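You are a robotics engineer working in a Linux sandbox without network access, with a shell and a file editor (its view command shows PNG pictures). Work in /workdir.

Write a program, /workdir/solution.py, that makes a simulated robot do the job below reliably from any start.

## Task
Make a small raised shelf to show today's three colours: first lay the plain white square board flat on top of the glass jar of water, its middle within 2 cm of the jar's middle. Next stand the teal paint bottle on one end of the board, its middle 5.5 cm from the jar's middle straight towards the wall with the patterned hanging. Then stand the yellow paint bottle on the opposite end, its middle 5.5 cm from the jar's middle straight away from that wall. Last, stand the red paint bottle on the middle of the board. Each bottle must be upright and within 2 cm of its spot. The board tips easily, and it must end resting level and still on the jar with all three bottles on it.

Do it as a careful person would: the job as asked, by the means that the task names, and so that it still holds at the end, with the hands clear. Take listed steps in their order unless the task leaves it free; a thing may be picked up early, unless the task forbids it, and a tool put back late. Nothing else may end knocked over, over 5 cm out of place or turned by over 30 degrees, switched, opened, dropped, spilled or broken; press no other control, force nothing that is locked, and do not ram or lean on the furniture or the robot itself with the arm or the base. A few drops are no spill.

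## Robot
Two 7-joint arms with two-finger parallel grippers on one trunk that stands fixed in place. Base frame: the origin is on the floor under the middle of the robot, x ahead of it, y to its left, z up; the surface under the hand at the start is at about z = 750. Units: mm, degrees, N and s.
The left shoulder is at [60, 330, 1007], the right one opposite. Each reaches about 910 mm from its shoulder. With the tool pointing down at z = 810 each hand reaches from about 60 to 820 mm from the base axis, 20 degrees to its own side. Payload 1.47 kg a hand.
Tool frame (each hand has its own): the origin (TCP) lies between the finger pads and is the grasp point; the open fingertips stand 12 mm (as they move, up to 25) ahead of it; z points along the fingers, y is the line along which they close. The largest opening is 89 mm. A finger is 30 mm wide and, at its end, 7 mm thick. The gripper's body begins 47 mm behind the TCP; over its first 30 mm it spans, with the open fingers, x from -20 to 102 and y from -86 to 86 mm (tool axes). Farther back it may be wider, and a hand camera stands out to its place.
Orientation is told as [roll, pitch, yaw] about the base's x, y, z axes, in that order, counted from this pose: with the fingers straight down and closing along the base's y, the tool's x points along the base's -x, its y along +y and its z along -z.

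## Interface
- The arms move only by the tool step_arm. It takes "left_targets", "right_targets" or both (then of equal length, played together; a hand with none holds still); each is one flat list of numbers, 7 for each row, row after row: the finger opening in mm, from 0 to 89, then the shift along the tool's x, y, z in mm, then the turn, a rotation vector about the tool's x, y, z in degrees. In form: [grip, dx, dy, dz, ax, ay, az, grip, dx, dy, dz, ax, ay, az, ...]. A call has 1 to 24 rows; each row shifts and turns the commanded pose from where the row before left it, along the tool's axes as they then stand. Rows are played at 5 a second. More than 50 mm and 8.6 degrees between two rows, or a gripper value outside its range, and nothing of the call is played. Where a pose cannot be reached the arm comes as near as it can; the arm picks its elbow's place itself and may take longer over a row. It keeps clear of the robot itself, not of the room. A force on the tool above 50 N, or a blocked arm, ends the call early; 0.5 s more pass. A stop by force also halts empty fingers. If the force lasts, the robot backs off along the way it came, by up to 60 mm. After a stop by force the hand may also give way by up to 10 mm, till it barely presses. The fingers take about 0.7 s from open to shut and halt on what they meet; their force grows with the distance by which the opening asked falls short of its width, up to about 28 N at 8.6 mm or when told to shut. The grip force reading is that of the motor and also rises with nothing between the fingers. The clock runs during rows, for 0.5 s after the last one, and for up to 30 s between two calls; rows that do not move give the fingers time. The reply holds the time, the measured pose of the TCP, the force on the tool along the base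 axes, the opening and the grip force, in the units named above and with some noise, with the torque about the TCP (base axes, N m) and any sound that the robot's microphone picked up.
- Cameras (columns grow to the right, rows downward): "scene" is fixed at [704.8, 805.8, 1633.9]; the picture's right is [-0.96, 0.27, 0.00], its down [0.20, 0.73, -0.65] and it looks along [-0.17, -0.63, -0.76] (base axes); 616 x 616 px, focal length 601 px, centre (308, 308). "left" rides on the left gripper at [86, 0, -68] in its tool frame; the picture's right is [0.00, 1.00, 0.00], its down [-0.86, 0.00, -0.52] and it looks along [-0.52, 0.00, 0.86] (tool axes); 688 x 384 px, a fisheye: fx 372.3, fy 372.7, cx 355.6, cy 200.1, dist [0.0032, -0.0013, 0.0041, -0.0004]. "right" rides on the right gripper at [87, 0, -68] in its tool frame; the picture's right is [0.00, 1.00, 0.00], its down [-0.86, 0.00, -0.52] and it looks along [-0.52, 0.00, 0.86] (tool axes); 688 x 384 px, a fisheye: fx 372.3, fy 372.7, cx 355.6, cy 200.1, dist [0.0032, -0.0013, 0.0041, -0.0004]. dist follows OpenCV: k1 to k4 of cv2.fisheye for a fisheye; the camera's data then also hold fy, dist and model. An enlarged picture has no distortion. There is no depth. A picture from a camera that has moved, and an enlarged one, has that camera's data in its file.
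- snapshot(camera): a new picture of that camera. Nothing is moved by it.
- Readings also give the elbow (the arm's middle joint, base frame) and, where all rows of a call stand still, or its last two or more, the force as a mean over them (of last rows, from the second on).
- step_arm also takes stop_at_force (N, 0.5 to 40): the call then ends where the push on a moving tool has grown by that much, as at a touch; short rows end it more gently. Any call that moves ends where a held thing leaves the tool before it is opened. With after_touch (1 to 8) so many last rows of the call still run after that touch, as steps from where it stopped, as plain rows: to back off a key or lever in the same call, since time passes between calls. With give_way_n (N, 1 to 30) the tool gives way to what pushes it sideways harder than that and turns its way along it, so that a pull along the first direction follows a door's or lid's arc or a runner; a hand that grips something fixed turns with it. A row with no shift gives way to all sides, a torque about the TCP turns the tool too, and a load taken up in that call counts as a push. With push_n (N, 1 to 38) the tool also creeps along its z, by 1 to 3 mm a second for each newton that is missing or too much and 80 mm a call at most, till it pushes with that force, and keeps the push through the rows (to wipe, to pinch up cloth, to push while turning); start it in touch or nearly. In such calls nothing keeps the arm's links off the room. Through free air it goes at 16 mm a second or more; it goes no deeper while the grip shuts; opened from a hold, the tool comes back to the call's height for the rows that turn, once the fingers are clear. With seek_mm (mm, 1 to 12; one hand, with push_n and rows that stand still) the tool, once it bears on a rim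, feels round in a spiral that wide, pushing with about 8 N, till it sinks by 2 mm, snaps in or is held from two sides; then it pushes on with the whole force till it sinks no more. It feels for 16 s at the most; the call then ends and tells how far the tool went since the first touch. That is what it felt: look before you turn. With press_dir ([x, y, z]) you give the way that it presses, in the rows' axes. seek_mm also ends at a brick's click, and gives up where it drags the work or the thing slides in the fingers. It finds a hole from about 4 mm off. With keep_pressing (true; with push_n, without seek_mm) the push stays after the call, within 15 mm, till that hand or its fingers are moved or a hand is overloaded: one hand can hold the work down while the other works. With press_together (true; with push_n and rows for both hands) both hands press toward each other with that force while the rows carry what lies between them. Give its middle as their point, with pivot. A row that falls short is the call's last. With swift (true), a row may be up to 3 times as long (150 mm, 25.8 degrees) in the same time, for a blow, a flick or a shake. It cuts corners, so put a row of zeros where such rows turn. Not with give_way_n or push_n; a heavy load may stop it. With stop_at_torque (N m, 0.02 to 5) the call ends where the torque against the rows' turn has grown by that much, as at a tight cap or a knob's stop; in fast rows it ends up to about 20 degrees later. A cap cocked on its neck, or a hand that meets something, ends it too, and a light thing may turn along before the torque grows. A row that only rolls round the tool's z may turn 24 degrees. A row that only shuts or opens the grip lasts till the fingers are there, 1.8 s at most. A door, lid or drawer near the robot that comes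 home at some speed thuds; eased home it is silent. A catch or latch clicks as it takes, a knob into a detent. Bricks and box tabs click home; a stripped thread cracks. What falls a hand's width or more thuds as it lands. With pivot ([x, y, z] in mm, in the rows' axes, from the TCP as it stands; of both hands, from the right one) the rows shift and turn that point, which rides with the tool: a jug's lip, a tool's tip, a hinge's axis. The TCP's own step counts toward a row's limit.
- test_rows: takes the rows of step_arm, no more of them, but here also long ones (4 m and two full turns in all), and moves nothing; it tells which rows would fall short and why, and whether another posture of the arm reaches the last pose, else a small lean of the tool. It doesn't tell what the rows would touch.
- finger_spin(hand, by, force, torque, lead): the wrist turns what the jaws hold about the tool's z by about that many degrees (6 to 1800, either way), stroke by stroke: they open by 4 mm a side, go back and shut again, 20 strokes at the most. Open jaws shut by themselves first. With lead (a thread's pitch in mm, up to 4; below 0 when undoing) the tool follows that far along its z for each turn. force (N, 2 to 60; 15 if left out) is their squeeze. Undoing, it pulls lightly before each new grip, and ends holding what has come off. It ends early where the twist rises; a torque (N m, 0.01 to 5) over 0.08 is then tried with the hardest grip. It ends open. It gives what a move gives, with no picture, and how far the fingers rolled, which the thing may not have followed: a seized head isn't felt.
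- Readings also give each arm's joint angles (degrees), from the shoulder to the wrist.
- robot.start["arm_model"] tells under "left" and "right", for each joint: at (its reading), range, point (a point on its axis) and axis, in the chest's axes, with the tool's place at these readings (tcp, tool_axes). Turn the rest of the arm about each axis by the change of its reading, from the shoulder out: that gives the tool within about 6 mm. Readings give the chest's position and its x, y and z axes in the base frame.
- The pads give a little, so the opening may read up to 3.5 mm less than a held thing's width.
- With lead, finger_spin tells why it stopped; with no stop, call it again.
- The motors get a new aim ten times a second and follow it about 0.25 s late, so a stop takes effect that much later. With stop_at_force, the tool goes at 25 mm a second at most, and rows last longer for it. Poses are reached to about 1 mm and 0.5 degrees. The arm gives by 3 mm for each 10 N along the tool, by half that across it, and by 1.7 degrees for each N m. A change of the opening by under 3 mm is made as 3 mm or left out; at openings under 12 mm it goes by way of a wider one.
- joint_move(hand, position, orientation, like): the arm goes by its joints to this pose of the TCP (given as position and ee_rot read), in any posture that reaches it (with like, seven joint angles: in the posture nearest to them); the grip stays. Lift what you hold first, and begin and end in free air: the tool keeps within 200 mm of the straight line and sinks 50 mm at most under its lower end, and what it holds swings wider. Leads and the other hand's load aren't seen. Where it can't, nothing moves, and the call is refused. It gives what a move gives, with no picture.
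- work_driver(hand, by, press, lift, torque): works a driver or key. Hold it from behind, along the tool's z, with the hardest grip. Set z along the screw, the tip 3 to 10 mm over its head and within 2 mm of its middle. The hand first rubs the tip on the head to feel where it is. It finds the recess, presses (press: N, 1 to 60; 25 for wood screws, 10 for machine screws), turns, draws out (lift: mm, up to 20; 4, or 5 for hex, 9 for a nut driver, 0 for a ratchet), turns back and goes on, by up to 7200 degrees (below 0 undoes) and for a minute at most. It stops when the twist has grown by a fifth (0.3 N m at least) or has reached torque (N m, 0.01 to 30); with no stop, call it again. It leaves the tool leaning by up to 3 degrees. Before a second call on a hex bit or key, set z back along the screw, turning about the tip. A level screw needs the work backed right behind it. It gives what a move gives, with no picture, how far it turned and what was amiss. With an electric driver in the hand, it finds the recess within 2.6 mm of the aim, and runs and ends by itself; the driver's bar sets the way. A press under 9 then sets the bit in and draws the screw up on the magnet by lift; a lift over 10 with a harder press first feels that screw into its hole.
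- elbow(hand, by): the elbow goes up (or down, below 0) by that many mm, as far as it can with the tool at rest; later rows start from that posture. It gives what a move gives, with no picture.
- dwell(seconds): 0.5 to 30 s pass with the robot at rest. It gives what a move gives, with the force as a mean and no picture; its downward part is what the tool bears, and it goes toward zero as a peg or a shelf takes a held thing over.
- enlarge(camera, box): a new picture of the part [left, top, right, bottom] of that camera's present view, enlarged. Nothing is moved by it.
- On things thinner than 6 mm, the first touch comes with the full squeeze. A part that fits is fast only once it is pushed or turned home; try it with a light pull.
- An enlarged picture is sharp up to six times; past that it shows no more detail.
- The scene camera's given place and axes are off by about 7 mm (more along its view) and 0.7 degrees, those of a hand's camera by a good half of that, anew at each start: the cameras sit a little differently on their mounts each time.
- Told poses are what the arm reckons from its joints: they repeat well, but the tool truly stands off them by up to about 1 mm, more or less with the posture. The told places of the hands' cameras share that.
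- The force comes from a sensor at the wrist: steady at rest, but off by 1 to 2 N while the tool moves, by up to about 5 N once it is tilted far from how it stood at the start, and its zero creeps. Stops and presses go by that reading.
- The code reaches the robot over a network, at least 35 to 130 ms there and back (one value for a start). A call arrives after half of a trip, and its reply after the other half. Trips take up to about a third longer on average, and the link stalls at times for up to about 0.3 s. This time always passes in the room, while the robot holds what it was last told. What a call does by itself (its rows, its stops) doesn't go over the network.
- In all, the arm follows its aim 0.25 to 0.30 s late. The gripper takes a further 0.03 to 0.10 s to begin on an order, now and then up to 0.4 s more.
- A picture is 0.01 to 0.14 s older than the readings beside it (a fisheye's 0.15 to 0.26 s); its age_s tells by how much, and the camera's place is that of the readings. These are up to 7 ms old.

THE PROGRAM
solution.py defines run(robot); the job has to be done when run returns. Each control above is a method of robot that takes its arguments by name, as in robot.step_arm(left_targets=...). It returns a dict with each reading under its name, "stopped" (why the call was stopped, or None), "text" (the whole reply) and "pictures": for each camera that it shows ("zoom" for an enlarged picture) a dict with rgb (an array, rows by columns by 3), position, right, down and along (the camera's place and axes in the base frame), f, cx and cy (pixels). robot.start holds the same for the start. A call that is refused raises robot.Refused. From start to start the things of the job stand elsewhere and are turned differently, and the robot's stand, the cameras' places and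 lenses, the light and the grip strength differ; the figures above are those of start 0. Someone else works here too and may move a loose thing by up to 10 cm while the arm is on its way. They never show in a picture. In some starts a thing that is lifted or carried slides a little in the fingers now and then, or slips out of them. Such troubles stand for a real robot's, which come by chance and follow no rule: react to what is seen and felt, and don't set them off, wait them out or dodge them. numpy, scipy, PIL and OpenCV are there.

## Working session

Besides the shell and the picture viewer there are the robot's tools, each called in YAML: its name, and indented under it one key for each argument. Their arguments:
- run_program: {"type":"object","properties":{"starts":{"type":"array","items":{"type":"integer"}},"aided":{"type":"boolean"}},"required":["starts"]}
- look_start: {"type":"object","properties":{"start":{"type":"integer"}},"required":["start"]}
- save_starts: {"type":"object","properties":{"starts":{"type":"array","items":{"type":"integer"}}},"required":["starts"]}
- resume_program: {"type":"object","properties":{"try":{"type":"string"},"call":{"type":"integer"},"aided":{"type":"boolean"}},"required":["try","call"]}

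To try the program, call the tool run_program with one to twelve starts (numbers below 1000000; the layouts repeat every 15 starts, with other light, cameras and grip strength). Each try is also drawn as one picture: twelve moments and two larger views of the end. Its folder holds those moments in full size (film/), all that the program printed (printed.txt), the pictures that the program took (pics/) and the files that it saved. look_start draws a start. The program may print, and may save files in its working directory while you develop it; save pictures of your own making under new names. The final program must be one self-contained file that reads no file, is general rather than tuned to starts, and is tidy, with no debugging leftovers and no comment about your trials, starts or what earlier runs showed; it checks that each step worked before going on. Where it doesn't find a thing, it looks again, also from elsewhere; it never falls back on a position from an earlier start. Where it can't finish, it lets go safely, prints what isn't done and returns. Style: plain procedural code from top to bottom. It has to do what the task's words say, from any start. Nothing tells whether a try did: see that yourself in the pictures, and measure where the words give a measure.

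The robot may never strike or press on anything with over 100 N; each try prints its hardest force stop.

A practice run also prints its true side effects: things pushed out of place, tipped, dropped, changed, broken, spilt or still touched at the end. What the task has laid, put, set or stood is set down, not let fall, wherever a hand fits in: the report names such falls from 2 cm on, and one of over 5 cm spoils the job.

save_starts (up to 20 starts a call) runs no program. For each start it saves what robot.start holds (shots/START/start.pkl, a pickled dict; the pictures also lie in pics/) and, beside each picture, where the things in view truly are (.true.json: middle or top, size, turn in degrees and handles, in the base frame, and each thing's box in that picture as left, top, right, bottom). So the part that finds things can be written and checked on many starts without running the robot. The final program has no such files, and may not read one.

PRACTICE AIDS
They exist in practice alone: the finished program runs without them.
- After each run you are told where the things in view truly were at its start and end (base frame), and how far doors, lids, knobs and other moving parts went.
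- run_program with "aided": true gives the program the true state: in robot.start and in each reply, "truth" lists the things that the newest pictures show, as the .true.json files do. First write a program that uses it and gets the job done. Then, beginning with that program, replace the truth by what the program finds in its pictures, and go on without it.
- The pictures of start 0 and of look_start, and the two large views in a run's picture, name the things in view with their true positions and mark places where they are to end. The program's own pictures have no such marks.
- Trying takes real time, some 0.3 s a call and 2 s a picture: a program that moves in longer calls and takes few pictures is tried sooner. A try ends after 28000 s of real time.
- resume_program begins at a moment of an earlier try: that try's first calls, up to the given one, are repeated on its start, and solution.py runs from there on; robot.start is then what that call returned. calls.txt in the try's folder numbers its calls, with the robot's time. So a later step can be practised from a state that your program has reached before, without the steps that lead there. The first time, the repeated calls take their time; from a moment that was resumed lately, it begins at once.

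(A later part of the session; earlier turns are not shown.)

```bash
cd /workdir && cat src/c_cam.py src/d_map.py src/f_look.py
```

```text
# ---------------------------------------------------------------- cameras

def make_view(camera, picture):
    """A picture with its camera's data, and for each pixel how far it can see before an arm is in the way."""
    view = SimpleNamespace(
        camera=camera, rgb=picture["rgb"][..., :3].astype(np.float32), dist=picture.get("dist"),
        told_eye=np.array(picture["position"], float),
        told_axes=Rotation.from_matrix(np.column_stack([picture[k] for k in ("right", "down", "along")])).as_matrix(),
        focal=np.array([picture["f"], picture.get("fy", picture["f"])]),
        centre=np.array([picture["cx"], picture["cy"]]) - 0.5)
    view.whiteness, view.shares = np.log(view.rgb.min(2) + 15), {}
    correct(view)
    view.sight = np.pad(np.full(np.array(view.rgb.shape[:2]) - 2, 5000, np.float32), 1)
    for hand in HANDS:
        centres, radii = spheres_now(hand)
        ahead = (radii < 16) & (np.linalg.norm(centres - view.eye, axis=1) > 60) | (hand != camera)
        view = behind_spheres(view, centres[ahead], 1.15 * radii[ahead] + 4)
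    return view


def all_rays(view):
    rows, columns = view.rgb.shape[:2]
    return rays_of(view, np.stack(np.meshgrid(np.arange(columns), np.arange(rows)), -1)).astype(np.float32)


def behind_spheres(view, centres, radii):
    """A copy of the view in which these spheres hide what lies behind them."""
    rays, sight = all_rays(view), view.sight.copy()
    for way, radius in zip((centres - view.eye).astype(np.float32), radii):
        reach = np.linalg.norm(way)
        sight[(rays @ way > np.sqrt(max(reach ** 2 - radius ** 2, 0))) & (sight > reach)] = reach
    return SimpleNamespace(**{**vars(view), "sight": sight})


def behind_board(view, board):
    """A copy of the view in which the board hides what lies behind it."""
    rays = all_rays(view)
    reach = (board[2] - view.eye[2]) / (rays[..., 2] + 1e-6)
    hit = (reach > 0) & (square_gap(view.eye + reach[..., None] * rays, board) < 8)
    sight = np.where(hit, np.minimum(view.sight, reach - 10), view.sight)
    return SimpleNamespace(**{**vars(view), "sight": sight.astype(np.float32)})


def correct(view):
    """Apply what is known of how the camera sits on its mount."""
    error = world.mount_error[view.camera]
    view.eye = view.told_eye + view.told_axes @ error[:3]
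    view.axes = view.told_axes @ Rotation.from_rotvec(error[3:], degrees=True).as_matrix()


def snap(camera):
    return make_view(camera, world.robot.snapshot(camera=camera)["pictures"][camera])


def zoom_on(place, half):
    """An enlarged part of the scene camera's picture around the place, as a list of one view or of none."""
    scene = world.scene
    middle, size = pixels_of(scene, place), np.array(scene.rgb.shape[1::-1])
    if (middle < 0).any() or (middle > size).any():
        return []
    span = int(min(2 * half * scene.focal[0] / np.linalg.norm(place - scene.eye), size.min()))
    corner = np.clip(middle - span / 2, 0, size - span).astype(int)
    reply = world.robot.enlarge(camera="scene", box=[*corner.tolist(), *(corner + span).tolist()])
    return [make_view("scene", reply["pictures"]["zoom"])]


def bent(view, angle):
    return angle * np.polyval([*view.dist[::-1], 1], angle ** 2)


def pixels_of(view, points):
    local = (points - view.eye) @ view.axes
    if view.dist is None:
        flat = local[..., :2] / np.maximum(local[..., 2:], 1e-3)
    else:
        radius = np.linalg.norm(local[..., :2], axis=-1, keepdims=True) + 1e-9
        flat = local[..., :2] / radius * bent(view, np.minimum(np.arctan2(radius, local[..., 2:]), 1.5))
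    return view.centre + view.focal * flat


def rays_of(view, pixels):
    flat = (pixels - view.centre) / view.focal
    radius = np.linalg.norm(flat, axis=-1, keepdims=True) + 1e-9
    angle = np.arctan(radius) if view.dist is None else 2 * radius - bent(view, radius)
    return np.concatenate([flat / radius * np.sin(angle), np.cos(angle)], -1) @ view.axes.T


def sample(view, image, points, blend=cv2.INTER_LINEAR):
    """Values of an image of this view at points of the room; 0 outside the picture."""
    pixels = pixels_of(view, points).astype(np.float32).reshape(-1, points.shape[-2], 2)
    return cv2.remap(image, pixels, None, blend).reshape(points.shape[:-1] + image.shape[2:])


def shows(view, points, steepness=-1.0):
    """Which points are in the picture, not hidden, and looked down on at least this steeply (a sine)."""
    way = view.eye - points
    reach = np.linalg.norm(way, axis=-1)
    return (sample(view, view.sight, points, cv2.INTER_NEAREST) > reach) & (way[..., 2] > steepness * reach)


def level_grid(centre, half, cell, z, yaw=0.0):
    """A square of points at height z; the first index runs along yaw, the second to its left."""
    steps = np.arange(-half, half + cell / 2, cell)
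    return at_height(centre, z) + steps[:, None, None] * heading(yaw) + steps[None, :, None] * heading(yaw + 90)


def view_pose(hand, eye, target, spin):
    """The tool pose whose camera looks from eye at target, with the fingers on the side of bearing spin."""
    along = unit(target - eye)
    right = unit(np.cross(heading(spin), along))
    offset, axes = world.mount[hand]
    rot = np.column_stack([right, np.cross(along, right), along]) @ axes.T
    return eye - rot @ offset, rot


def features(view):
    """SIFT features of the picture and of its copy laid flat on the table: [(rays, descriptors)] * 2."""
    grey = cv2.createCLAHE(3.0, (8, 8)).apply(view.rgb.mean(2).astype(np.uint8))
    grid = level_grid((650, 0), 600, 1.5, TABLE_Z)
    found = []
    for image, mask in ((grey, view.sight > 3000), (sample(view, grey, grid), shows(view, grid, 0.45))):
        mask = cv2.erode(mask.astype(np.uint8), np.ones((13, 13), np.uint8))
        keys, descriptors = cv2.SIFT_create(1500, contrastThreshold=0.02, enable_precise_upscale=True
                                            ).detectAndCompute(image, mask)
        pixels = np.array([key.pt for key in keys]).reshape(-1, 2)
        if image is grey:
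            rays = rays_of(view, pixels)
        else:
            rays = unit(grid[0, 0] + 1.5 * pixels[:, ::-1] @ np.eye(2, 3) - view.eye)
        found.append((rays, unit(descriptors) if keys else np.zeros((0, 128))))
    return found


def meet(eye_a, ray_a, eye_b, ray_b):
    """Where pairs of rays come nearest, by what angle (radians) they miss, and the nearer range."""
    normal, base = np.cross(ray_a, ray_b), eye_b - eye_a
    size = (normal ** 2).sum(-1) + 1e-9
    range_a = (np.cross(base, ray_b) * normal).sum(-1) / size
    range_b = (np.cross(base, ray_a) * normal).sum(-1) / size
    point = (eye_a + ray_a * range_a[:, None] + eye_b + ray_b * range_b[:, None]) / 2
    miss = (base * normal).sum(-1) / np.sqrt(size * (range_a ** 2 + range_b ** 2 + 1))
    return point, miss, np.minimum(range_a, range_b)


def match_views(views):
    """Pairs of rays that show the same feature: their view numbers and their directions in the camera's axes."""
    found = [features(view) for view in views]
    numbers, directions = [], []
    for (a, b), kind in product(combinations(range(len(views)), 2), range(2)):
        (rays_a, keys_a), (rays_b, keys_b) = found[a][kind], found[b][kind]
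        base = views[b].eye - views[a].eye
        if min(len(rays_a), len(rays_b)) < 10 or np.linalg.norm(base) < 80:
            continue
        unlike = np.sqrt(np.maximum(2 - 2 * keys_a @ keys_b.T, 0))
        unlike[np.abs(unit(np.cross(rays_a, base)) @ rays_b.T) > 0.06] = 0.8
        best, two = unlike.argmin(1), np.partition(unlike, 1, axis=1)[:, :2]
        _, miss, reach = meet(views[a].eye, rays_a, views[b].eye, rays_b[best])
        good = ((two[:, 0] < 0.7 * two[:, 1]) & (two[:, 0] < 0.45) & (unlike.argmin(0)[best] == np.arange(len(best)))
                & (np.abs(miss) < 0.04) & (reach > 150) & (reach < 1600))
        for i in np.flatnonzero(good)[:200]:
            numbers.append((a, b))
            directions.append((rays_a[i] @ views[a].axes, rays_b[best[i]] @ views[b].axes))
    return np.array(numbers), np.array(directions)


def calibrate(views):
    """Find each camera's mounting error from features that the views share; returns those features' places."""
    numbers, directions = match_views(views)
    if len(numbers) < 100:
        raise Trouble("the pictures share too few features")
    cameras = list(world.mount_error)
    spread = np.array([[7] * 3 + [0.7] * 3 if name == "scene" else [4] * 3 + [0.4] * 3 for name in cameras]).ravel()

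    def triangulate(errors):
        world.mount_error.update(zip(cameras, errors.reshape(-1, 6)))
        for view in views:
            correct(view)
        eyes = np.array([view.eye for view in views])[numbers]
        rays = (np.array([view.axes for view in views])[numbers] @ directions[..., None])[..., 0]
        return meet(eyes[:, 0], rays[:, 0], eyes[:, 1], rays[:, 1])

    errors = np.zeros(len(spread))
    for scale in (0.01, 0.003, 0.001):
        errors = least_squares(lambda e: np.r_[triangulate(e)[1] / scale, e / spread], errors,
                               loss="cauchy", x_scale=spread, max_nfev=15).x
    points, miss, _ = triangulate(errors)
    return points[np.abs(miss) < 0.002]


def find_wall(points):
    """The level direction towards the upright plane that bears most features, and its distance; or None."""
    high = points[points[:, 2] > TABLE_Z + 60]
    count, normal, distance = 0, None, 0
    for yaw in range(-180, 180):
        counts = np.convolve(np.histogram(high @ heading(yaw), np.arange(400, 2000, 10))[0], np.ones(5), "same")
        if counts.max() > count:
            count, normal, distance = counts.max(), heading(yaw), 405 + 10 * counts.argmax()
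    if count < 60:
        return None
    for _ in range(3):
        inliers = high[np.abs(high @ normal - distance) < 45]
        spread, axes = np.linalg.eigh(np.cov(inliers[:, :2].T))
        normal = at_height(axes[:, 0] * np.sign(axes[:, 0] @ normal[:2]), 0)
        distance = np.median(inliers @ normal)
    print('wall', count, len(high), np.sqrt(spread).round())  # DBG
    return (normal, distance) if spread[1] > 100 ** 2 else None


# ---------------------------------------------------------------- the table

def blur(image, sigma):
    return cv2.GaussianBlur(image, (0, 0), sigma)


def warmth(view):
    """Log of red over blue: high on wood, about 0 on the board and low on glass."""
    return np.log((view.rgb[..., 0] + 6) / (view.rgb[..., 2] + 6))


def median_seen(views, images, grid, steepness=0.45):
    """For each point the median of what the views show there (NaN if none does), and how many do."""
    seen = np.array([shows(view, grid, steepness) for view in views])
    values = np.sort(np.where(seen, [sample(v, image, grid) for v, image in zip(views, images)], np.nan), 0)
    count = seen.sum(0)
    return np.take_along_axis(values, np.maximum(count - 1, 0)[None] // 2, 0)[0], count


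def grain_agreement(views, grid):
    """How well the views' fine textures agree on the grid: high on the table top, about 0 beside it."""
    total, squares, count = np.zeros((3,) + grid.shape[:2], np.float32)
    for view in views:
        seen = cv2.erode(shows(view, grid, 0.5).astype(np.uint8), np.ones((9, 9), np.uint8))
        light = np.log(sample(view, blur(view.rgb.mean(2), 0.7), grid) + 8)
        grain = blur(light, 1) - blur(light, 3)
        grain *= seen / np.sqrt(blur(grain ** 2, 4) + 1e-5)
        total, squares, count = total + grain, squares + grain ** 2, count + seen
    return blur(total ** 2 - squares, 4) / blur(count * (count - 1) + 0.01, 4), count


def sharpen_edge(views, middle, inward, half_length):
    """Shift and turn a guessed table edge to where the views from over the table see a step in brightness."""
    views = [view for view in views if (view.eye - middle) @ heading(inward) > 0] or views
    along = np.linspace(-half_length, half_length, 80)[:, None]
    across = np.arange(-30.0, 56.0)[:, None, None]
    lights = [np.log(view.rgb.mean(2) + 8) for view in views]
    best = (0, middle, inward)
    for yaw in inward + np.arange(-4, 4.1, 0.25):
        points = middle + along * heading(yaw + 90) + across * heading(yaw)
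        strength = np.zeros(len(across) - 4)
        for view, light in zip(views, lights):
            seen = shows(view, points, 0.45).all(0)
            if seen.sum() > 25:
                light = sample(view, light, points)[:, seen]
                strength += np.abs(np.median(light[4:] - light[:-4], 1)) * seen.sum()
        if strength.max() > best[0]:
            best = (strength.max(), middle + across[strength.argmax() + 2, 0] * heading(yaw), yaw)
    return best[1:]


def map_table(views):
    """Find the table's front edge, its right end, the open bay beside that end, and the colour of its wood."""
    yaw = bearing(world.wallward)
    grid = level_grid((600, 0), 700, 2, TABLE_Z, yaw)
    agreement, count = grain_agreement(views, grid)
    warm = median_seen(views, [warmth(view) for view in views], grid)[0]
    known = (count >= 3) & (grid[..., 0] > 185)
    world.wood = float(np.median(warm[known & (agreement > 0.5)]))
    wooden = warm > 0.62 * world.wood
    top = np.where(known & wooden, np.clip(agreement - 0.25, -0.2, 0.2), 0)
    corners = cv2.boxFilter(top, -1, (200, 130), anchor=(0, 0), borderType=cv2.BORDER_CONSTANT)
    corners -= np.roll(cv2.boxFilter(top, -1, (200, 20), anchor=(0, 0), borderType=cv2.BORDER_CONSTANT), 20, 0) / 2
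    corners -= np.roll(cv2.boxFilter(top, -1, (40, 130), anchor=(0, 0), borderType=cv2.BORDER_CONSTANT), 40, 1) / 2
    row, column = np.unravel_index(corners.argmax(), corners.shape)
    print('corner', corners.max().round(3), round(world.wood, 2))  # DBG
    if corners.max() < 0.12:
        raise Trouble("the table's edges were not found")
    corner = grid[row, column]
    front, yaw = sharpen_edge(views, corner + 330 * heading(yaw + 90), yaw, 300)
    end, _ = sharpen_edge(views, corner + 150 * heading(yaw), yaw + 90, 130)
    world.wallward, world.leftward = heading(yaw), heading(yaw + 90)
    world.corner = at_height((front @ world.wallward) * world.wallward + (end @ world.leftward) * world.leftward, TABLE_Z)
    bay = (blur(agreement, 3) > 0.35) | ~wooden
    blocked = (bay & known)[row + 75:, max(column - 125, 0):column - 15].mean(1) > 0.3
    world.bay_depth = 140 + 2 * int(np.argmax(np.r_[blocked, True]))


def map_clutter(views):
    """Map what lies on the table apart from the jar and the board; what was not seen counts as clutter."""
    cells = level_grid(world.corner, 1100, 4, TABLE_Z, bearing(world.wallward))
    views = [behind_spheres(view, world.jar + np.outer([15, 46, 77], UP), [46] * 3) for view in views]
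    warm = median_seen(views, [warmth(view) for view in views], cells)[0]
    depth, width = np.moveaxis(table_axes(cells), -1, 0)
    bare = (warm > 0.62 * world.wood) | (square_gap(cells, world.board) < 12)
    bare |= np.linalg.norm(cells - world.jar, axis=-1) < JAR_RADIUS + np.where(np.isnan(warm), 45, 14)
    open_space = (depth < 0) | ((width < 0) & (depth < world.bay_depth))
    clutter = ~open_space & ~(bare & (width >= 0)) & ~((depth < 10) | ((width < 10) & (depth < world.bay_depth)))
    world.to_clutter = 4 * ndimage.distance_transform_edt(~ndimage.binary_opening(clutter, np.ones((2, 2))))
    world.to_table = 4 * ndimage.distance_transform_edt(open_space)


def table_point(depth, width):
    return world.corner + np.multiply.outer(depth, world.wallward) + np.multiply.outer(width, world.leftward)


def table_axes(points):
    """How far points lie behind the table's front edge and to the left of its right end."""
    return (points - world.corner) @ np.column_stack([world.wallward, world.leftward])


def cell_value(field, points):
    index = np.moveaxis(table_axes(points) + 1100, -1, 0) / 4
    return ndimage.map_coordinates(field, index, order=1, mode="nearest")


def surface_gap(centres):
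    """Distance from an arm's spheres to the table, the wall and the clutter (taken as taller for the links)."""
    z = centres[..., 2]
    if world.to_table is None:
        return np.minimum(z - 880, 850 - centres[..., 0])
    tops = np.r_[np.full(z.shape[1] - 10, CLUTTER_Z), np.full(4, CLUTTER_Z + 30), np.full(6, CLUTTER_Z + 130)]
    gap = world.wall_distance - 40 - centres @ world.wallward
    for field, top in ((world.to_table, TABLE_Z), (world.to_clutter, tops)):
        gap = np.minimum(gap, np.hypot(cell_value(field, centres), np.maximum(z - top, 0)))
    return gap


# ---------------------------------------------------------------- looking

SURVEY = [((370, 300, 1230), (400, 250, 750), 180), ((640, 260, 1230), (720, 230, 750), 180),
          ((480, 30, 1230), (560, 100, 750), 100), ((300, 330, 1200), (650, 200, 750), 25),
          ((380, 120, 1180), (1000, 120, 880), 0), ((400, 320, 1130), (1000, 200, 880), 5)]


def survey(extra):
    """Look over the table and the wall with both hands, from places shifted by extra; returns the views."""
    views = []
    for hand in HANDS:
        park(hand)
    for hand in HANDS:
        mirror = np.array([1.0, SIDE[hand], 1.0])
        set_fingers(hand, 89)
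        for eye, target, spin in SURVEY:
            routes = [[view_pose(hand, mirror * eye + extra, mirror * target + 3 * extra, SIDE[hand] * spin + more)]
                      for more in (0, -15, 15)]
            if enter_route(hand, routes, rank_routes(hand, routes, 89, standing_posts())) is not None:
                rest()
                views.append(snap(hand))
        park(hand)
    return views


def rest():
    note(world.robot.dwell(seconds=0.5))


def hidden_share(hand, eye, place):
    """How much of the space around the place the other arm and the bottles hide from this eye."""
    centres, radii = spheres_now(other_hand(hand))
    for foot, axis in world.bottles.values():
        if apart(foot, place) > 25:
            centres, radii = np.vstack([centres, foot + np.outer([16, 49, 82], axis)]), np.r_[radii, 20, 20, 20]
    ways = place + 35 * np.array(list(product((-1, 0, 1), repeat=3))) - eye
    along = (centres - eye) @ unit(ways).T
    near = ((centres - eye) ** 2).sum(1)[:, None] - along ** 2 < radii[:, None] ** 2
    return (near & (along < np.linalg.norm(ways, axis=1))).any(0).mean()


def watch(hand, place, slope, distance=340, along=UP):
    """Bring the hand's camera to where it looks down on the place at this slope, at best along the given line."""
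    offset, axes = world.mount[hand]
    routes, costs = [], []
    for yaw, spin in product(range(0, 360, 20), (0, 90, 180, 270)):
        camera = aim(yaw, 90 - slope, spin)
        eye, rot = place - distance * camera[:, 2], camera @ axes.T
        routes.append([(eye - rot @ offset, rot)])
        costs.append(6 * hidden_share(hand, eye, place) - 1.5 * abs(heading(yaw) @ along))
    posts = [(foot, radius + 40, top + 30) for foot, radius, top in standing_posts()]
    enter_route(hand, routes, sorted(rank_routes(hand, routes, 89, posts), key=lambda r: r[0] + costs[r[1]]))
    set_fingers(hand, 89)


def glance(place, half=170):
    """New views of the place from every camera that faces it."""
    rest()
    views = zoom_on(place, half)
    for hand in HANDS:
        tcp, rot = pose_of(hand)
        offset, axes = world.mount[hand]
        way = (place - tcp - rot @ offset) @ rot @ axes
        if np.linalg.norm(way) < 700 and abs(way[0]) < 1.2 * way[2] and abs(way[1]) < 0.7 * way[2]:
            views.append(snap(hand))
    dbg_views(views)  # DBG
    return views


def need(found, name):
    if found is None:
        raise Trouble(f"the {name} was not found")
    return found


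def locate_things(views):
    """Find the jar, the board and the three bottles anywhere in these views."""
    world.board = need(find_board(views, (BOARD_Z, SHELF_Z - BOARD_THICK / 2)), "board")
    world.shelf = world.board if world.board[2] > CLUTTER_Z else None
    world.jar = need(find_jar([behind_board(view, world.board) for view in views], world.shelf), "jar")
    world.bottles = {paint: need(find_bottle(views, paint), paint + " bottle") for paint in PAINTS}
    dbg_state()  # DBG
    map_clutter(views)


def study_room():
    """Calibrate the cameras, find the wall and the table's edges, and locate the things."""
    views = []
    for extra in ((0, 0, 0), (-30, 50, 0), (-30, -50, 0)):
        views = views[-12:] + survey(np.array(extra))
        rest()
        world.scene = snap("scene")
        try:
            if world.corner is None:
                points = calibrate(views + [world.scene])
                world.wallward, world.wall_distance = need(find_wall(points), "wall with the hanging")
                map_table(views)
            return locate_things(views[-12:])
        except Trouble as trouble:
            print(f"Looking again: {trouble}.")
    raise Trouble("the things could not be found from anywhere")
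```

```bash
cd /workdir && cat src/e_find.py src/g_board.py
```

```text
# ---------------------------------------------------------------- finding the things

PAINTS = {"teal": ((0.16, 0.66, 0.73), 0.31), "yellow": ((0.79, 0.61, 0.03), 0.13), "red": ((0.98, 0.12, 0.17), 0.24)}


def outline_contrast(view, image, points, tangents, outward, probe):
    """Image value just inside minus just outside the outlines (one a row), and weights: 0 if hidden, less if far."""
    out = unit(np.cross(tangents, points - view.eye))
    out *= probe * np.sign((outward * out).sum(-1, keepdims=True))
    inner, outer = sample(view, image, np.stack([points - out, points + out]))
    weight = min(1, 450 / np.linalg.norm(points[0, 0] - view.eye))
    return inner - outer, weight * (shows(view, points - out) & shows(view, points + out))


def cylinder_outline(view, feet, axes, radius, low, high, solid):
    """Points, tangents and outward directions of the outlines of solid cylinders or of bands around them."""
    way = view.eye - feet
    level = (way * axes).sum(-1, keepdims=True)
    facing = way - level * axes
    limit = np.arccos(np.minimum(radius / (np.linalg.norm(facing, axis=-1, keepdims=True) + 1e-6), 1))
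    facing = unit(facing + 1e-6)[:, None]
    sideways = np.cross(axes[:, None], facing)
    share = np.linspace(-0.9, 0.9, 12)
    near, far = limit * share, np.pi + (np.pi - limit) * share
    angles = np.hstack([np.where(solid & (level < low), far, near), np.where(solid & (level > high), far, near),
                        limit + 0 * share, -limit + 0 * share])[..., None]
    heights = np.r_[np.full(12, low), np.full(12, high), np.tile((low + high + share * (high - low)) / 2, 2)]
    radial = np.cos(angles) * facing + np.sin(angles) * sideways
    tangents = np.cos(angles) * sideways - np.sin(angles) * facing
    tangents[:, 24:] = axes[:, None]
    ends = np.repeat([-1, 1, 0, 0], 12)[:, None]
    outward = axes[:, None] * ends + radial * (solid | (ends == 0))
    return feet[:, None] + axes[:, None] * heights[:, None] + radius * radial, tangents, outward


def mean_seen(parts, least):
    """Weighted mean of the contrasts of several outlines; less weight than least counts against it."""
    return sum((step * seen).sum(1) for step, seen in parts) / np.maximum(sum(s.sum(1) for _, s in parts), least)


def climb(score, start, steps):
    """Search around start, in ever finer steps, for the values with the best score(values, probe)."""
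    moves = np.array(list(product(*[(0, -step, step) if step else (0,) for step in steps])))
    best = np.array(start, float)
    for scale, probe in ((1, 5), (0.5, 3), (0.25, 2), (0.1, 1.5)):
        for _ in range(8):
            choice = score(best + scale * moves, probe).argmax()
            best = best + scale * moves[choice]
            if choice == 0:
                break
    return score(best[None], 3)[0], best


def peaks(field, grid, count, size):
    """The places of the highest local maxima of a field."""
    field = np.nan_to_num(field)
    rows, columns = np.nonzero((field == ndimage.maximum_filter(field, size)) & (field > 0))
    places = []
    for k in np.argsort(-field[rows, columns]):
        if all(apart(grid[rows[k], columns[k]], place) > 20 for place in places):
            places.append(grid[rows[k], columns[k]])
        if len(places) == count:
            break
    return places


def nearest_views(views, place, count=4):
    """The views that show this place from nearest by."""
    showing = [view for view in views if shows(view, level_grid(place, 60, 30, place[2])).mean() > 0.3]
    return sorted(showing or views, key=lambda view: np.linalg.norm(view.eye - place))[:count]


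def search_grid(z, near):
    return level_grid((620, 0), 700, 4, z) if near is None else level_grid(near, 200, 4, z)


def fit_board(views, guess, steps):
    """Fit a level square (x, y, z, yaw) to the views; the score is about 1 for the plain board."""
    views = nearest_views(views, np.array(guess[:3]))
    blues = [view.rgb[..., 2] / np.percentile(view.rgb[..., 2], 99) for view in views]
    side, share = np.repeat(np.arange(4) * 90, 14), np.tile(np.linspace(-68, 68, 14), 4)

    def score(values, probe):
        angles = np.radians(values[:, 3:] + side)
        normals = np.stack([np.cos(angles), np.sin(angles), 0 * angles], -1)
        tangents = np.cross(UP, normals)
        rim = values[:, None, :3] + BOARD_HALF * normals + share[:, None] * tangents
        parts = []
        for view, blue in zip(views, blues):
            points = rim - UP * BOARD_THICK / 2 * np.sign(((view.eye - rim) * normals).sum(-1, keepdims=True))
            step, seen = outline_contrast(view, blue, points, tangents, normals + points - rim, probe)
            parts.append((np.tanh(step / 0.5) / 0.8, seen * (unit(view.eye - rim)[..., 2] > 0.3)))
        return mean_seen(parts, 14)

    return climb(score, guess, steps)


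def find_board(views, heights, near=None):
    """The plain square board as (x, y, z, yaw), lying level at one of these heights; or None."""
    pales = [(np.abs(warmth(v)) < 0.35) & (v.rgb.min(2) > 0.5 * np.percentile(v.rgb.max(2), 97)) for v in views]
    best = (0.6, None)
    for z in heights:
        grid = search_grid(z, near)
        pale = median_seen(views, [mask.astype(np.float32) for mask in pales], grid, 0.3)[0]
        plain = cv2.boxFilter(np.nan_to_num(pale, nan=0.6), -1, (25, 25)) - 0.75
        for place, yaw in product(peaks(blur(plain, 3), grid, 5, 15), (0, 30, 60)):
            score, board = fit_board(views, [*place, yaw], (8, 8, 0, 8))
            inside = np.nan_to_num(pale, nan=1)[square_gap(grid, board) < -10]
            if score > best[0] and inside.size and inside.mean() > 0.93 - 0.2 * (z > CLUTTER_Z):
                best = (score, board)
    print('board', np.round(best[0], 2), best[1])  # DBG
    return best[1]


def square_gap(points, board):
    """Level distance from points to the board's outline; below 0 inside."""
    local = np.abs((points - board[:3]) @ turn("z", board[3])[:, :2]) - BOARD_HALF
    return np.linalg.norm(np.maximum(local, 0), axis=-1) + np.minimum(local.max(-1), 0)


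def fit_jar(views, guess):
    """Fit the jar's outline: the glass is cooler in colour than wood, and darker or lighter than the rest."""
    views = nearest_views(views, at_height(guess, TABLE_Z + JAR_HEIGHT / 2))
    images = [np.dstack([-warmth(view), np.log(view.rgb.mean(2) + 10)]) for view in views]

    def score(feet, probe):
        parts = []
        for view, image in zip(views, images):
            outline = cylinder_outline(view, feet, 0 * feet + UP, JAR_RADIUS, 1, JAR_HEIGHT - 1, True)
            step, seen = outline_contrast(view, image, *outline, probe)
            parts.append((np.clip(step[..., 0], 0, 1) + 0.5 * np.minimum(np.abs(step[..., 1]), 0.4), seen))
        return mean_seen(parts, 14)

    return climb(score, at_height(guess, TABLE_Z), (6, 6, 0))


def find_jar(views, near=None):
    """The middle of the jar's foot, or None."""
    cools = [np.clip(1.6 - 2 * warmth(view) / world.wood, 0, 1) for view in views]
    field = 0
    for height in (15, 45, 80):
        grid = search_grid(TABLE_Z + height, near)
        cool = np.nan_to_num(median_seen(views, cools, grid, 0.3)[0])
        field = field + blur(cool, 5) - blur(cool, 14)
    fits = [fit_jar(views, place) for place in peaks(field, grid, 8, 9)]
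    print('jar', sorted([round(float(f[0]), 2) for f in fits])[::-1][:4])  # DBG
    score, foot = max(fits, key=lambda fit: fit[0], default=(0, None))
    return foot if score > 0.55 else None


def paint_share(view, paint):
    """How much of each pixel has the colour of this paint."""
    if paint not in view.shares:
        colour, spread = PAINTS[paint]
        unlike = np.linalg.norm(unit(view.rgb + 2) - colour, axis=-1)
        lit = np.clip(view.rgb.max(2) / 12 - 1.5, 0, 1)
        view.shares[paint] = (lit * np.clip(1.4 - unlike / spread, 0, 1)).astype(np.float32)
    return view.shares[paint]


def bottle_match(views, paint, feet, axes, probe):
    """How well bottles at these places match the views: by their band of colour, and by their white cap and label."""
    bands, whites = [], []
    for view in views:
        axis = unit(axes.mean(0))
        aslant = np.clip(4 * np.linalg.norm(np.cross(unit(view.eye - feet.mean(0) - 50 * axis), axis)) - 1, 0, 1)
        outline = cylinder_outline(view, feet, axes, BOTTLE_RADIUS, 35, 73, False)
        step, seen = outline_contrast(view, paint_share(view, paint), *outline, probe)
        bands.append((step, seen * aslant))
        for shape, weight in (((13.5, 75, BOTTLE_HEIGHT, True), 1), ((BOTTLE_RADIUS, 5, 35, False), aslant)):
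            step, seen = outline_contrast(view, view.whiteness, *cylinder_outline(view, feet, axes, *shape), probe)
            whites.append((np.clip(step, 0, 1), seen * weight))
    return mean_seen(bands, 12), mean_seen(whites, 12)


def bottle_score(views, paint, feet, axes, probe):
    band, white = bottle_match(views, paint, feet, axes, probe)
    return band * (0.5 + 0.7 * white)


def foot_and_axis(values):
    """Feet and axes of bottles told by (x, y, z of the middle, yaw, lean towards yaw)."""
    axes = Rotation.from_euler("yz", values[..., [4, 3]], degrees=True).apply(UP)
    return values[..., :3] - BOTTLE_HEIGHT / 2 * axes, axes


def fit_bottle(views, paint, guess, steps):
    views = nearest_views(views, np.array(guess[:3]))
    return climb(lambda values, probe: bottle_score(views, paint, *foot_and_axis(values), probe), guess, steps)


def confirm_bottle(views, paint, foot, axis):
    """How far the bottle is from where it was thought to be, seen even from straight above; None if it is gone."""
    def score(shifts, probe):
        return sum(bottle_match(views, paint, foot + shifts, 0 * shifts + axis, probe))

    match, error = climb(score, np.zeros(3), (4, 4, 0))
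    print('confirm', paint, round(match, 2), error)  # DBG
    return error if match > 0.6 and np.linalg.norm(error) < 9 else None


def fit_held_bottle(views, paint, pose):
    """The foot and the axis of a bottle between the pads, where it may have slid and swung; or None."""
    place, across = pose[0], pose[1][:, 1]
    upright = unit(UP - across[2] * across)

    def bottles(values):
        axes = Rotation.from_rotvec(np.outer(values[:, 2], across), degrees=True).apply(upright)
        return place + values[:, :1] * np.cross(across, axes) - values[:, 1:2] * axes + values[:, 3:] * across, axes

    def score(values, probe):
        return bottle_score(views, paint, *bottles(values), probe)

    grid = np.array(list(product(range(-24, 25, 6), range(40, 130, 6), range(-32, 33, 8), [0])), float)
    fits = [climb(score, grid[k], (3, 3, 4, 2)) for k in np.argsort(-score(grid, 6))[:3]]
    match, values = max(fits, key=lambda fit: fit[0])
    print('in hand', paint, round(match, 2), values)  # DBG
    feet, axes = bottles(values[None] * [1, 1, 1, 0])
    return (feet[0], axes[0]) if match > 0.3 else None


def find_bottle(views, paint, near=None):
    """The bottle's foot and axis, whether it stands or lies on the table or stands on the shelf; or None."""
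    shares = [paint_share(view, paint) for view in views]
    score, best = 0, None
    for base, lean in ((TABLE_Z, 0), (SHELF_Z, 0), (TABLE_Z, 90)):
        grid = search_grid(base + (BOTTLE_RADIUS if lean else BOTTLE_HEIGHT / 2), near)
        seen = [shows(view, grid).astype(np.float32) for view in views]
        field = sum(sample(v, share, grid) * s for v, share, s in zip(views, shares, seen)) / (sum(seen) + 0.5)
        for place, yaw in product(peaks(blur(field, 2) - 0.15, grid, 3, 9), range(0, 360, 45) if lean else [0]):
            fit = fit_bottle(views, paint, [*place, yaw, lean], (6, 6, 0, 12 * (lean > 0), 0))
            score, best = max((score, best), fit, key=lambda fit: fit[0])
        if score > 0.45 and base == SHELF_Z:
            break
    if best is not None and best[4]:
        score, best = fit_bottle(views, paint, best, (4, 4, 5, 6, 5))
    print(paint, np.round(score, 2), best)  # DBG
    return foot_and_axis(best) if score > 0.28 else None


# ---------------------------------------------------------------- the board

BOARD_INSET = 35.0
SLIDE_OPENING, PINCH_OPENING = 46, 36
BOARD_CARRY_Z = SHELF_Z + 30


def board_gap(places, yaw):
    """Least gap between the board, lying at these places, and the jar, the bottles and the clutter."""
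    rim = np.array([BOARD_HALF * heading(yaw + side) + along * heading(yaw + side + 90)
                    for side in range(0, 360, 90) for along in np.linspace(-75, 60, 10)])
    points = at_height((0, 0), TABLE_Z) + places[..., None, :] * [1, 1, 0] + rim
    gap = cell_value(world.to_clutter, points)
    for post in standing_posts():
        gap = np.minimum(gap, post_gap(points, *post))
    return gap.min(-1)


def slide_paths():
    """Ways to slide the board to a free edge, as (cost, the board half way, the board at the edge)."""
    start = world.board
    goals = [(BOARD_INSET, width) for width in np.r_[45:700:55, table_axes(start[:3])[1]]]
    goals += [(depth, BOARD_INSET) for depth in np.arange(45, world.bay_depth - 75, 25)]
    depths, widths = np.meshgrid(np.arange(BOARD_INSET, 450, 8), np.arange(BOARD_INSET, 800, 8), indexing="ij")
    vias = np.stack([depths[::3, ::4], widths[::3, ::4]], -1).reshape(-1, 2)
    vias = np.vstack([vias, table_axes(start[:3])])
    shares = np.linspace(0, 1, 25)[:, None, None]
    askew = (start[3] - bearing(world.wallward) + 45) % 90 - 45
    paths = []
    for twist in (0, -askew, np.copysign(30, askew) - askew):
        first = table_axes(start[:3]) + shares[::2] * (vias - table_axes(start[:3]))
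        gaps = np.array([board_gap(table_point(*points.T), start[3] + twist * share)
                         for points, share in zip(first, shares[::2].ravel())])
        leeway = np.minimum(gaps[0] - 3, 12) * np.clip(1 - np.linalg.norm(first - first[0], axis=-1) / 60, 0, 1)
        first_gap = np.where(gaps > leeway, np.maximum(gaps, 12 * (leeway != 0)), 0).min(0)
        field = board_gap(table_point(depths, widths), start[3] + twist)
        for goal in goals:
            second = np.moveaxis(vias + shares * (goal - vias) - BOARD_INSET, -1, 0) / 8
            gap = np.minimum(first_gap, ndimage.map_coordinates(field, second, order=1, mode="nearest").min(0))
            length = np.linalg.norm(vias - first[0], axis=1) + np.linalg.norm(vias - goal, axis=1)
            cost = length / 300 + 40 / np.clip(gap, 0.1, 50) + abs(twist) / 60
            best = cost.argmin()
            if gap[best] > 5:
                paths.append((cost[best], *(np.r_[table_point(*point)[:2], BOARD_Z, start[3] + twist]
                                            for point in (vias[best], goal))))
    return paths


def pinch_routes(board):
    """Ways to pinch the board where it juts over an edge, as (cost, route)."""
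    choices = []
    edges = (bearing(world.wallward), bearing(world.leftward))
    for inward, inset in zip(edges, table_axes(board[:3])):
        for slant, roll in product((0, -15, 15, -30, 30), (90, 270)):
            along = heading(inward + slant)
            tips = max((inset + 11 + 15 * abs(np.sin(np.radians(slant)))) / np.cos(np.radians(slant)), 50)
            overlap = BOARD_HALF / np.abs(along @ turn("z", board[3])).max() - tips
            if overlap > 19:
                grip = board[:3] - (tips + tip_length(0)) * along, aim(inward + slant, 90, roll)
                before = moved(grip, -(overlap + 35) * along)
                choices.append((max(36 - overlap, 0) / 15, [
                    moved(before, 130 * UP), before, grip, moved(grip, (BOARD_CARRY_Z - BOARD_Z) * UP)]))
    return choices


def lay_routes(pose, board):
    """Ways to carry the board, held in this pose, over the jar, to lay it there and to draw back."""
    routes = []
    for twist in range(-120, 121, 20):
        swing = turn("z", twist)
        above = at_height(world.jar + swing @ (pose[0] - board[:3]), BOARD_CARRY_Z), swing @ pose[1]
        laid = moved(above, (SHELF_Z - BOARD_THICK / 2 - BOARD_CARRY_Z) * UP)
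        back = moved(laid, -85 * laid[1][:, 2])
        routes.append([pose, above, laid, back, moved(back, 110 * UP)])
    return routes


def rank_pinches(boards, costs):
    """The best pinches that lead on to the jar, as (cost, board number, hand, route, first joints)."""
    choices = [(costs[n] + cost, n, route) for n, board in enumerate(boards) for cost, route in pinch_routes(board)]
    found = []
    for hand in HANDS:
        ranking = rank_routes(hand, [choice[2] for choice in choices], PINCH_OPENING, standing_posts())
        tried = []
        for cost, number, first, last in sorted(ranking, key=lambda r: r[0] + choices[r[1]][0]):
            if len(tried) < 12 and not any(number == n and np.abs(first - q).max() < 40 for n, q in tried):
                tried.append((number, first))
                extra, n, route = choices[number]
                lays = rank_routes(hand, lay_routes(route[-1], boards[n]), 12, standing_posts(), joints=last)
                if lays:
                    found.append((cost + extra + lays[0][0], n, hand, route, first))
    return sorted(found, key=lambda choice: choice[0])


def slide_routes(hand, via, goal):
    """Ways to press the fingertips on the board and to draw it along."""
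    start, routes = world.board, []
    outward = bearing((start[:3] + goal[:3]) / 2 - shoulder(hand))
    for yaw, tilt, aside in product(outward + np.arange(-90, 91, 22.5), (12, 28, 44), (0, 38)):
        rot = aim(yaw, tilt, 180)
        offset = BOARD_THICK / 2 * UP - aside * heading(yaw) - rot @ [-15, 0, tip_length(SLIDE_OPENING)]
        poses = [(board[:3] + turn("z", board[3] - start[3]) @ offset, turn("z", board[3] - start[3]) @ rot)
                 for board in (start, via, goal)]
        routes.append([moved(poses[0], 130 * UP), *poses, moved(poses[-1], 130 * UP)])
    return routes


def plan_slide():
    """The hand, its routes and their ranking for a slide that ends where the board can be pinched."""
    paths = slide_paths()
    pinches = rank_pinches([path[2] for path in paths], [path[0] for path in paths])
    print('slide paths', len(paths), 'pinches', [(round(p[0], 1), p[2], table_axes(paths[p[1]][2][:3]).round()) for p in pinches[:3]])  # DBG
    for number in list(dict.fromkeys(pinch[1] for pinch in pinches))[:5]:
        _, via, goal = paths[number]
        for end in (goal, via):
            plans = []
            for hand in HANDS:
                routes = slide_routes(hand, via, end)
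                ranking = rank_routes(hand, routes, SLIDE_OPENING, standing_posts(), touching=True)
                if ranking and apart(end, world.board) > 3:
                    plans.append((hand, routes, sorted(ranking, key=lambda r: r[0] + 0.7 * (r[1] % 2))))
            if plans:
                print('slide', table_axes(world.board[:3]).round(), table_axes(via[:3]).round(), table_axes(end[:3]).round(), round(end[3] - world.board[3]), paths[number][0])  # DBG
                return min(plans, key=lambda plan: plan[2][0][0])
    raise Trouble("there is no clear way to slide the board to an edge")


def look_at_board():
    """Find the board on the table and the jar anew; returns how far either is from where it was."""
    board, jar = world.board, world.jar
    views = glance(board[:3], 260)
    world.board = need(find_board(views, [BOARD_Z], board), "board")
    if sum(shows(view, level_grid(jar, 40, 40, TABLE_Z + 50)).mean() for view in views) > 0.8:
        world.jar = need(find_jar(views, jar), "jar")
    dbg_state()  # DBG
    return max(apart(board, world.board), apart(jar, world.jar), abs((board[3] - world.board[3] + 45) % 90 - 45))


def slide_board():
    """Draw the board with the fingertips till it juts over a free edge of the table."""
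    hand, routes, ranking = plan_slide()
    set_fingers(hand, SLIDE_OPENING)
    _, touch, via, goal, above = routes[need(enter_route(hand, routes, ranking), "way to the board")]
    if look_at_board() > 9:
        return park(hand)
    if not approach(hand, [moved(touch, 14 * UP)], 6) or not feel_down(hand, touch[0][2], 3):
        raise Trouble("the fingers did not come down on the board")
    press = (pose_of(hand)[0][2] - 2 - touch[0][2]) * UP
    stopped = glide(hand, [moved(pose, press) for pose in (touch, via, goal)], 12)
    print('slid', stopped, world.reading[hand + "_wrist_force"])  # DBG
    shift(hand, 8 * UP, 4)
    glide(hand, [above])
    world.board = np.r_[goal[0] + goal[1] @ touch[1].T @ (world.board[:3] - touch[0]),
                        world.board[3] + bearing((goal[1] @ touch[1].T)[:, 0])]
    park(hand)
    watch(hand, world.board[:3], 65, 400)
    look_at_board()
    park(hand)


def pinch_board(hand, route, joints):
    """Pinch the jutting board by its faces and lift it; tells whether the hand holds it."""
    set_fingers(hand, PINCH_OPENING)
    need(enter_route(hand, [route], [(0, 0, joints, None)]), "way to the board's edge")
    if look_at_board() > 7:
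        return False
    if not approach(hand, route[1:3], 5):
        glide(hand, route[1::-1], 15)
        raise Trouble("the hand met something on its way to the board's edge")
    if not 1.5 < set_fingers(hand, 16, 0, 0, 0) < 7:
        set_fingers(hand, PINCH_OPENING)
        glide(hand, route[1::-1], 15)
        raise Trouble("the fingers did not close on the board")
    take_hold(hand, "board", world.board[:3], heading(world.board[3]))
    world.pinch = route
    carry(hand, route[3:], 15)
    return True


def held_board(hand):
    middle, side = held_thing(hand)
    return np.r_[middle, bearing(side)]


def measure_held_board(hand):
    """See how the board sits in the fingers and where the jar stands below it."""
    views = glance(at_height(world.jar, SHELF_Z - 20), 220)
    check_hold(hand)
    expected = held_board(hand)
    score, board = fit_board(views, expected, (6, 6, 0, 5))
    print('held board', round(score, 2), (board - expected).round(1))  # DBG
    if score < 0.7:
        board = need(find_board(views, [expected[2]], expected), "board in the hand")
    take_hold(hand, "board", board[:3], heading(board[3]))
    world.board = board
    world.jar = need(find_jar([behind_board(view, board) for view in views], world.jar), "jar")
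    dbg_state()  # DBG


def lay_board(hand):
    """Carry the held board over the jar, centre it by sight and lower it till the jar bears it."""
    helper = other_hand(hand)
    for _ in range(5):
        routes = lay_routes(pose_of(hand), held_board(hand))
        _, above, laid, back, away = need(usable_route(hand, routes, 12), "way to the jar")
        carry(hand, [above], 25)
        watch(helper, at_height(world.jar, SHELF_Z - 25), 32)
        measure_held_board(hand)
        if apart(world.board, world.jar) < 25:
            break
        park(helper)
    else:
        raise Trouble("the board could not be brought over the jar")
    error = (world.jar - world.board[:3]) * [1, 1, 0]
    carry(hand, [moved(laid, error + 12 * UP)], 10, stop_at_force=5)
    landed = feel_down(hand, laid[0][2], 1)
    check_hold(hand)
    if not landed:
        raise Trouble("the board did not come to rest on the jar")
    world.board = held_board(hand)
    let_go(hand, 14, 24)
    glide(hand, [moved(back, error)], 12)
    world.shelf = world.board
    glide(hand, [moved(away, error)])
    measure_shelf(glance(at_height(world.jar, SHELF_Z), 200))
    for name in HANDS:
        park(name)


def measure_shelf(views):
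    """Check that the board lies level on the jar, and note where."""
    score, board = fit_board(views, [*world.shelf[:2], SHELF_Z - BOARD_THICK / 2, world.shelf[3]], (6, 6, 0, 5))
    print('shelf', round(score, 2), (board - world.shelf).round(1))  # DBG
    if score < 0.5:
        raise Trouble("the board does not lie level on the jar")
    world.board = world.shelf = board


def place_board():
    """One step towards having the board on the jar: a slide to the edge, or the pinch and the lay."""
    pinches = rank_pinches([world.board], [0])
    print('pinches', [(round(p[0], 1), p[2]) for p in pinches[:4]])  # DBG
    if not pinches:
        return slide_board()
    _, _, hand, route, joints = pinches[0]
    if pinch_board(hand, route, joints):
        lay_board(hand)
    else:
        park(hand)
```

```bash
cd /workdir && cat dev/dbg.py dev/t7.py dev/t8.py dev/off.py dev/ed.py dev/vw.py
```

```text
import pickle,time,builtins
np.set_printoptions(precision=1,suppress=True,linewidth=200)
LOG=open("log.txt","w");T0=time.time()
def print(*a):
    s=" ".join(map(str,a)).replace('np.float64','').replace('np.float32','').replace('array','')
    LOG.write(s+"\n");LOG.flush()
    if s[:1].isupper(): builtins.print(s)
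TRUTH={};NV=[0]
NAMES={'practice canvas board':'board','rinse jar':'jar','teal paint bottle':'teal','yellow paint bottle':'yellow','red paint bottle':'red',
 'teal paint bottle cap':'tealcap','yellow paint bottle cap':'yellowcap','red paint bottle cap':'redcap'}
class Spy:
    def __init__(s,r): s._r=r;s.n=0
    def __getattr__(s,k):
        f=getattr(s._r,k)
        if k in('start','Refused'): return f
        def g(**kw):
            r=f(**kw);s.n+=1
            if r.get('pictures') and r.get('truth'):
                for t in r['truth']:
                    if t['name'] in NAMES:
                        n=NAMES[t['name']];o=TRUTH.get(n)
                        if o and n in('board','jar','teal','yellow','red') and np.linalg.norm(np.subtract(o['centre'],t['centre']))>3: print('   truth',n,o['centre'],'->',t['centre'],'tilt',t['tilt'],'call',s.n)
                        TRUTH[n]=t
            if k in('step_arm','joint_move') and r.get('stopped') and 'as much as was asked' not in r['stopped']: print('   STOP',s.n,r['stopped'])
            if r.get('sound') or r.get('sounds'): print('   SOUND',s.n,r.get('sound') or r.get('sounds'))
            return r
        return g
def dbg_wake(): world.robot=Spy(world.robot)
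def dbg_views(views):
    NV[0]+=1
    st={k:v for k,v in vars(world).items() if k not in('robot','scene','reading','to_table','to_clutter')}
    st['reading']={k:v for k,v in world.reading.items() if k not in('pictures','text')}
    import zlib
    vs=[{**vars(v),'shares':{},'whiteness':None,'rgb':v.rgb.astype(np.uint8),'sight':v.sight.astype(np.uint16)} for v in views]
    if st.get('held'): st['held']=vars(st['held'])
    open(f'v{NV[0]:02d}.pkz','wb').write(zlib.compress(pickle.dumps((vs,st,dict(TRUTH))),1))
    print(f'  views {NV[0]} call {world.robot.n} t {world.reading["clock"]} real {time.time()-T0:.0f}',[v.camera for v in views])
def dbg_bottle(p,foot,axis):
    if p in TRUTH: print('   err',p,foot+43*axis-TRUTH[p]['centre'],'lean',round(lean_of(axis),1),'true',TRUTH[p]['tilt'])
def dbg_state():
    if not TRUTH: return
    s='   err'
    if 'board' in TRUTH: s+=f" board {world.board[:3]-TRUTH['board']['centre']} {(world.board[3]-TRUTH['board']['yaw']+45)%90-45:.0f} t{TRUTH['board']['tilt']}"
    if 'jar' in TRUTH: s+=f" jar {world.jar[:2]-TRUTH['jar']['centre'][:2]}"
    for p,(f,a) in world.bottles.items():
        if p in TRUTH: s+=f" {p[0]} {f+43*a-TRUTH[p]['centre']}"
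    print(s)
exec(open('/workdir/dev/off.py').read())
np.set_printoptions(precision=0,suppress=True,linewidth=200)
import builtins
L=[]
def print(*a):
    L.append(a)
    if str(a[0]).startswith('slide'): builtins.print('   ',*[str(x).replace('np.float64','').replace('array','') for x in a])
def dbg_state(): pass
for run in [RUNS[int(i)] for i in sys.argv[1:]] or RUNS:
    views,T=setup(run);views=views[1:]
    start,out=pickle.load(open(run+'survey.pkl','rb'));world.reading=out[0][2]
    world.wallward,world.wall_distance=find_wall(world.points)
    t=time.time();map_table(views);locate_things(views)
    builtins.print(run[-8:],world.board,world.jar,round(time.time()-t));t=time.time()
    try:
        if os.environ.get('NOB'): raise Trouble('skip')
        h,routes,rk=plan_slide();builtins.print('   ',h,round(rk[0][0],1),rk[0][1]%6,rk[0][2],round(time.time()-t))
    except Trouble as e: builtins.print('   !!',e)
    world.shelf=np.r_[at_height(world.jar,844),0]
    for p in SPOTS:
        t=time.time();pl=plan_move(p,spot_of(p)+LEEWAY[p]*world.wallward)
        if pl is None: builtins.print('   !!',p)
        else: builtins.print('   ',p,pl[0],pl[1][2][0][2]-750,round(lean_of(-pl[1][2][1][:,2])),pl[2],round(time.time()-t),min([(round(float(a[3]+a[4]),1),a[2]) for a in L if a[0]=='   plan']));L.clear()
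        world.bottles[p]=spot_of(p)+LEEWAY[p]*world.wallward,UP
exec(open('/workdir/dev/off.py').read())
np.set_printoptions(precision=0,suppress=True,linewidth=200)
import builtins
def print(*a): pass
def dbg_state(): pass
run=RUNS[int(sys.argv[1])]
views,T=setup(run);views=views[1:]
start,out=pickle.load(open(run+'survey.pkl','rb'));world.reading=out[0][2]
world.wallward,world.wall_distance=find_wall(world.points)
map_table(views);locate_things(views)
builtins.print(world.bottles,world.arm_model['right']['range'])
q=np.tile([0,0,0,0,0,0,0.],(10,1));q[:,3]=np.arange(0,100,10)
builtins.print(np.linalg.norm(forward('right',q)[2][:,5]-shoulder('right'),axis=1))
world.shelf=np.r_[at_height(world.jar,844),0]
for p in SPOTS:
    posts=standing_posts(p);foot,axis=world.bottles[p];spot=spot_of(p)+LEEWAY[p]*world.wallward
    ch=pick_routes('right',p);rk=rank_routes('right',[c[2] for c in ch],62,posts,True)
    builtins.print(p,'pick',sorted({ch[r[1]][0] for r in rk}))
    for h in HANDS:
        ok={}
        for kind,_,route in ch[5::11]:
            rs=[r[2:] for r in set_routes(route[-1],foot+route[-1][0]-route[-2][0],axis,spot,p)]
            rk=rank_routes(h,rs,42,posts,True)
            if rk: ok[kind]=round(float(rk[0][0]),1)
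        builtins.print('   set',h,ok)
    world.bottles[p]=spot,UP
import pickle,glob,time,sys,os
for f in sorted(glob.glob('/workdir/src/[a-y]_*.py')): exec(compile(open(f).read(),f,'exec'))
sys.path.insert(0,'/workdir/dev')
from mont import mont
RUNS=sorted(glob.glob('/workdir/runs/00[45]_start*/'),key=lambda s:int(s.split('start')[1][:-1])%15)
def setup(run,calib=True):
    start,out=pickle.load(open(run+'survey.pkl','rb'))
    world.arm_model=start['arm_model'];world.mount_error={c:np.zeros(6) for c in('left','right','scene')}
    world.bottles={};world.jar=world.shelf=None
    T={t['name']:t for t in start['truth']}
    views=[]
    cache=run+'cal.pkl'
    if calib and os.path.exists(cache): world.mount_error,world.points=pickle.load(open(cache,'rb'))
    for cam,pic,rd,tr in out:
        world.reading=rd;views.append(make_view(cam,pic))
        for t in tr or []: T[t['name']]=t
    return views,T
def sub(f,a,b,n=1):
    f='/workdir/src/'+f if '/' not in f else f
    s=open(f).read()
    assert a in s,(f,a)
    open(f,'w').write(s.replace(a,b) if n==0 else s.replace(a,b,n))
def swap(f,start,end,new):
    f='/workdir/src/'+f if '/' not in f else f
    s=open(f).read();a=s.index(start);b=s.index(end,a+1) if end else len(s)
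    open(f,'w').write(s[:a]+new+s[b:])
import zlib,pickle,sys,cv2,numpy as np,glob
sys.path.insert(0,'/workdir/dev')
from mont import mont
def load(run,n): return pickle.loads(zlib.decompress(open(f'/workdir/runs/{run}/v{int(n):02d}.pkz','rb').read()))
if __name__=='__main__':
    ims=[]
    for a in sys.argv[3:]:
        run,ns=a.split(':')
        for n in ns.split(','):
            vs,st,T=load(run,n);r=st['reading'];print(run,n,r['right_width'],r['right_grip_force'],r['left_width'],r['right_position'],r['right_ee_rot'])
            for v in vs:
                im=v['rgb'][...,::-1].copy()
                if v['camera']=='scene':
                    h=im.shape[0];im=im[int(h*.1):int(h*.1+h*384/688)]
                cv2.putText(im,f"{run} {n} {v['camera']}",(5,20),0,.7,(0,255,0),2);ims.append(im)
    mont(ims,int(sys.argv[1]),int(sys.argv[2]))
```

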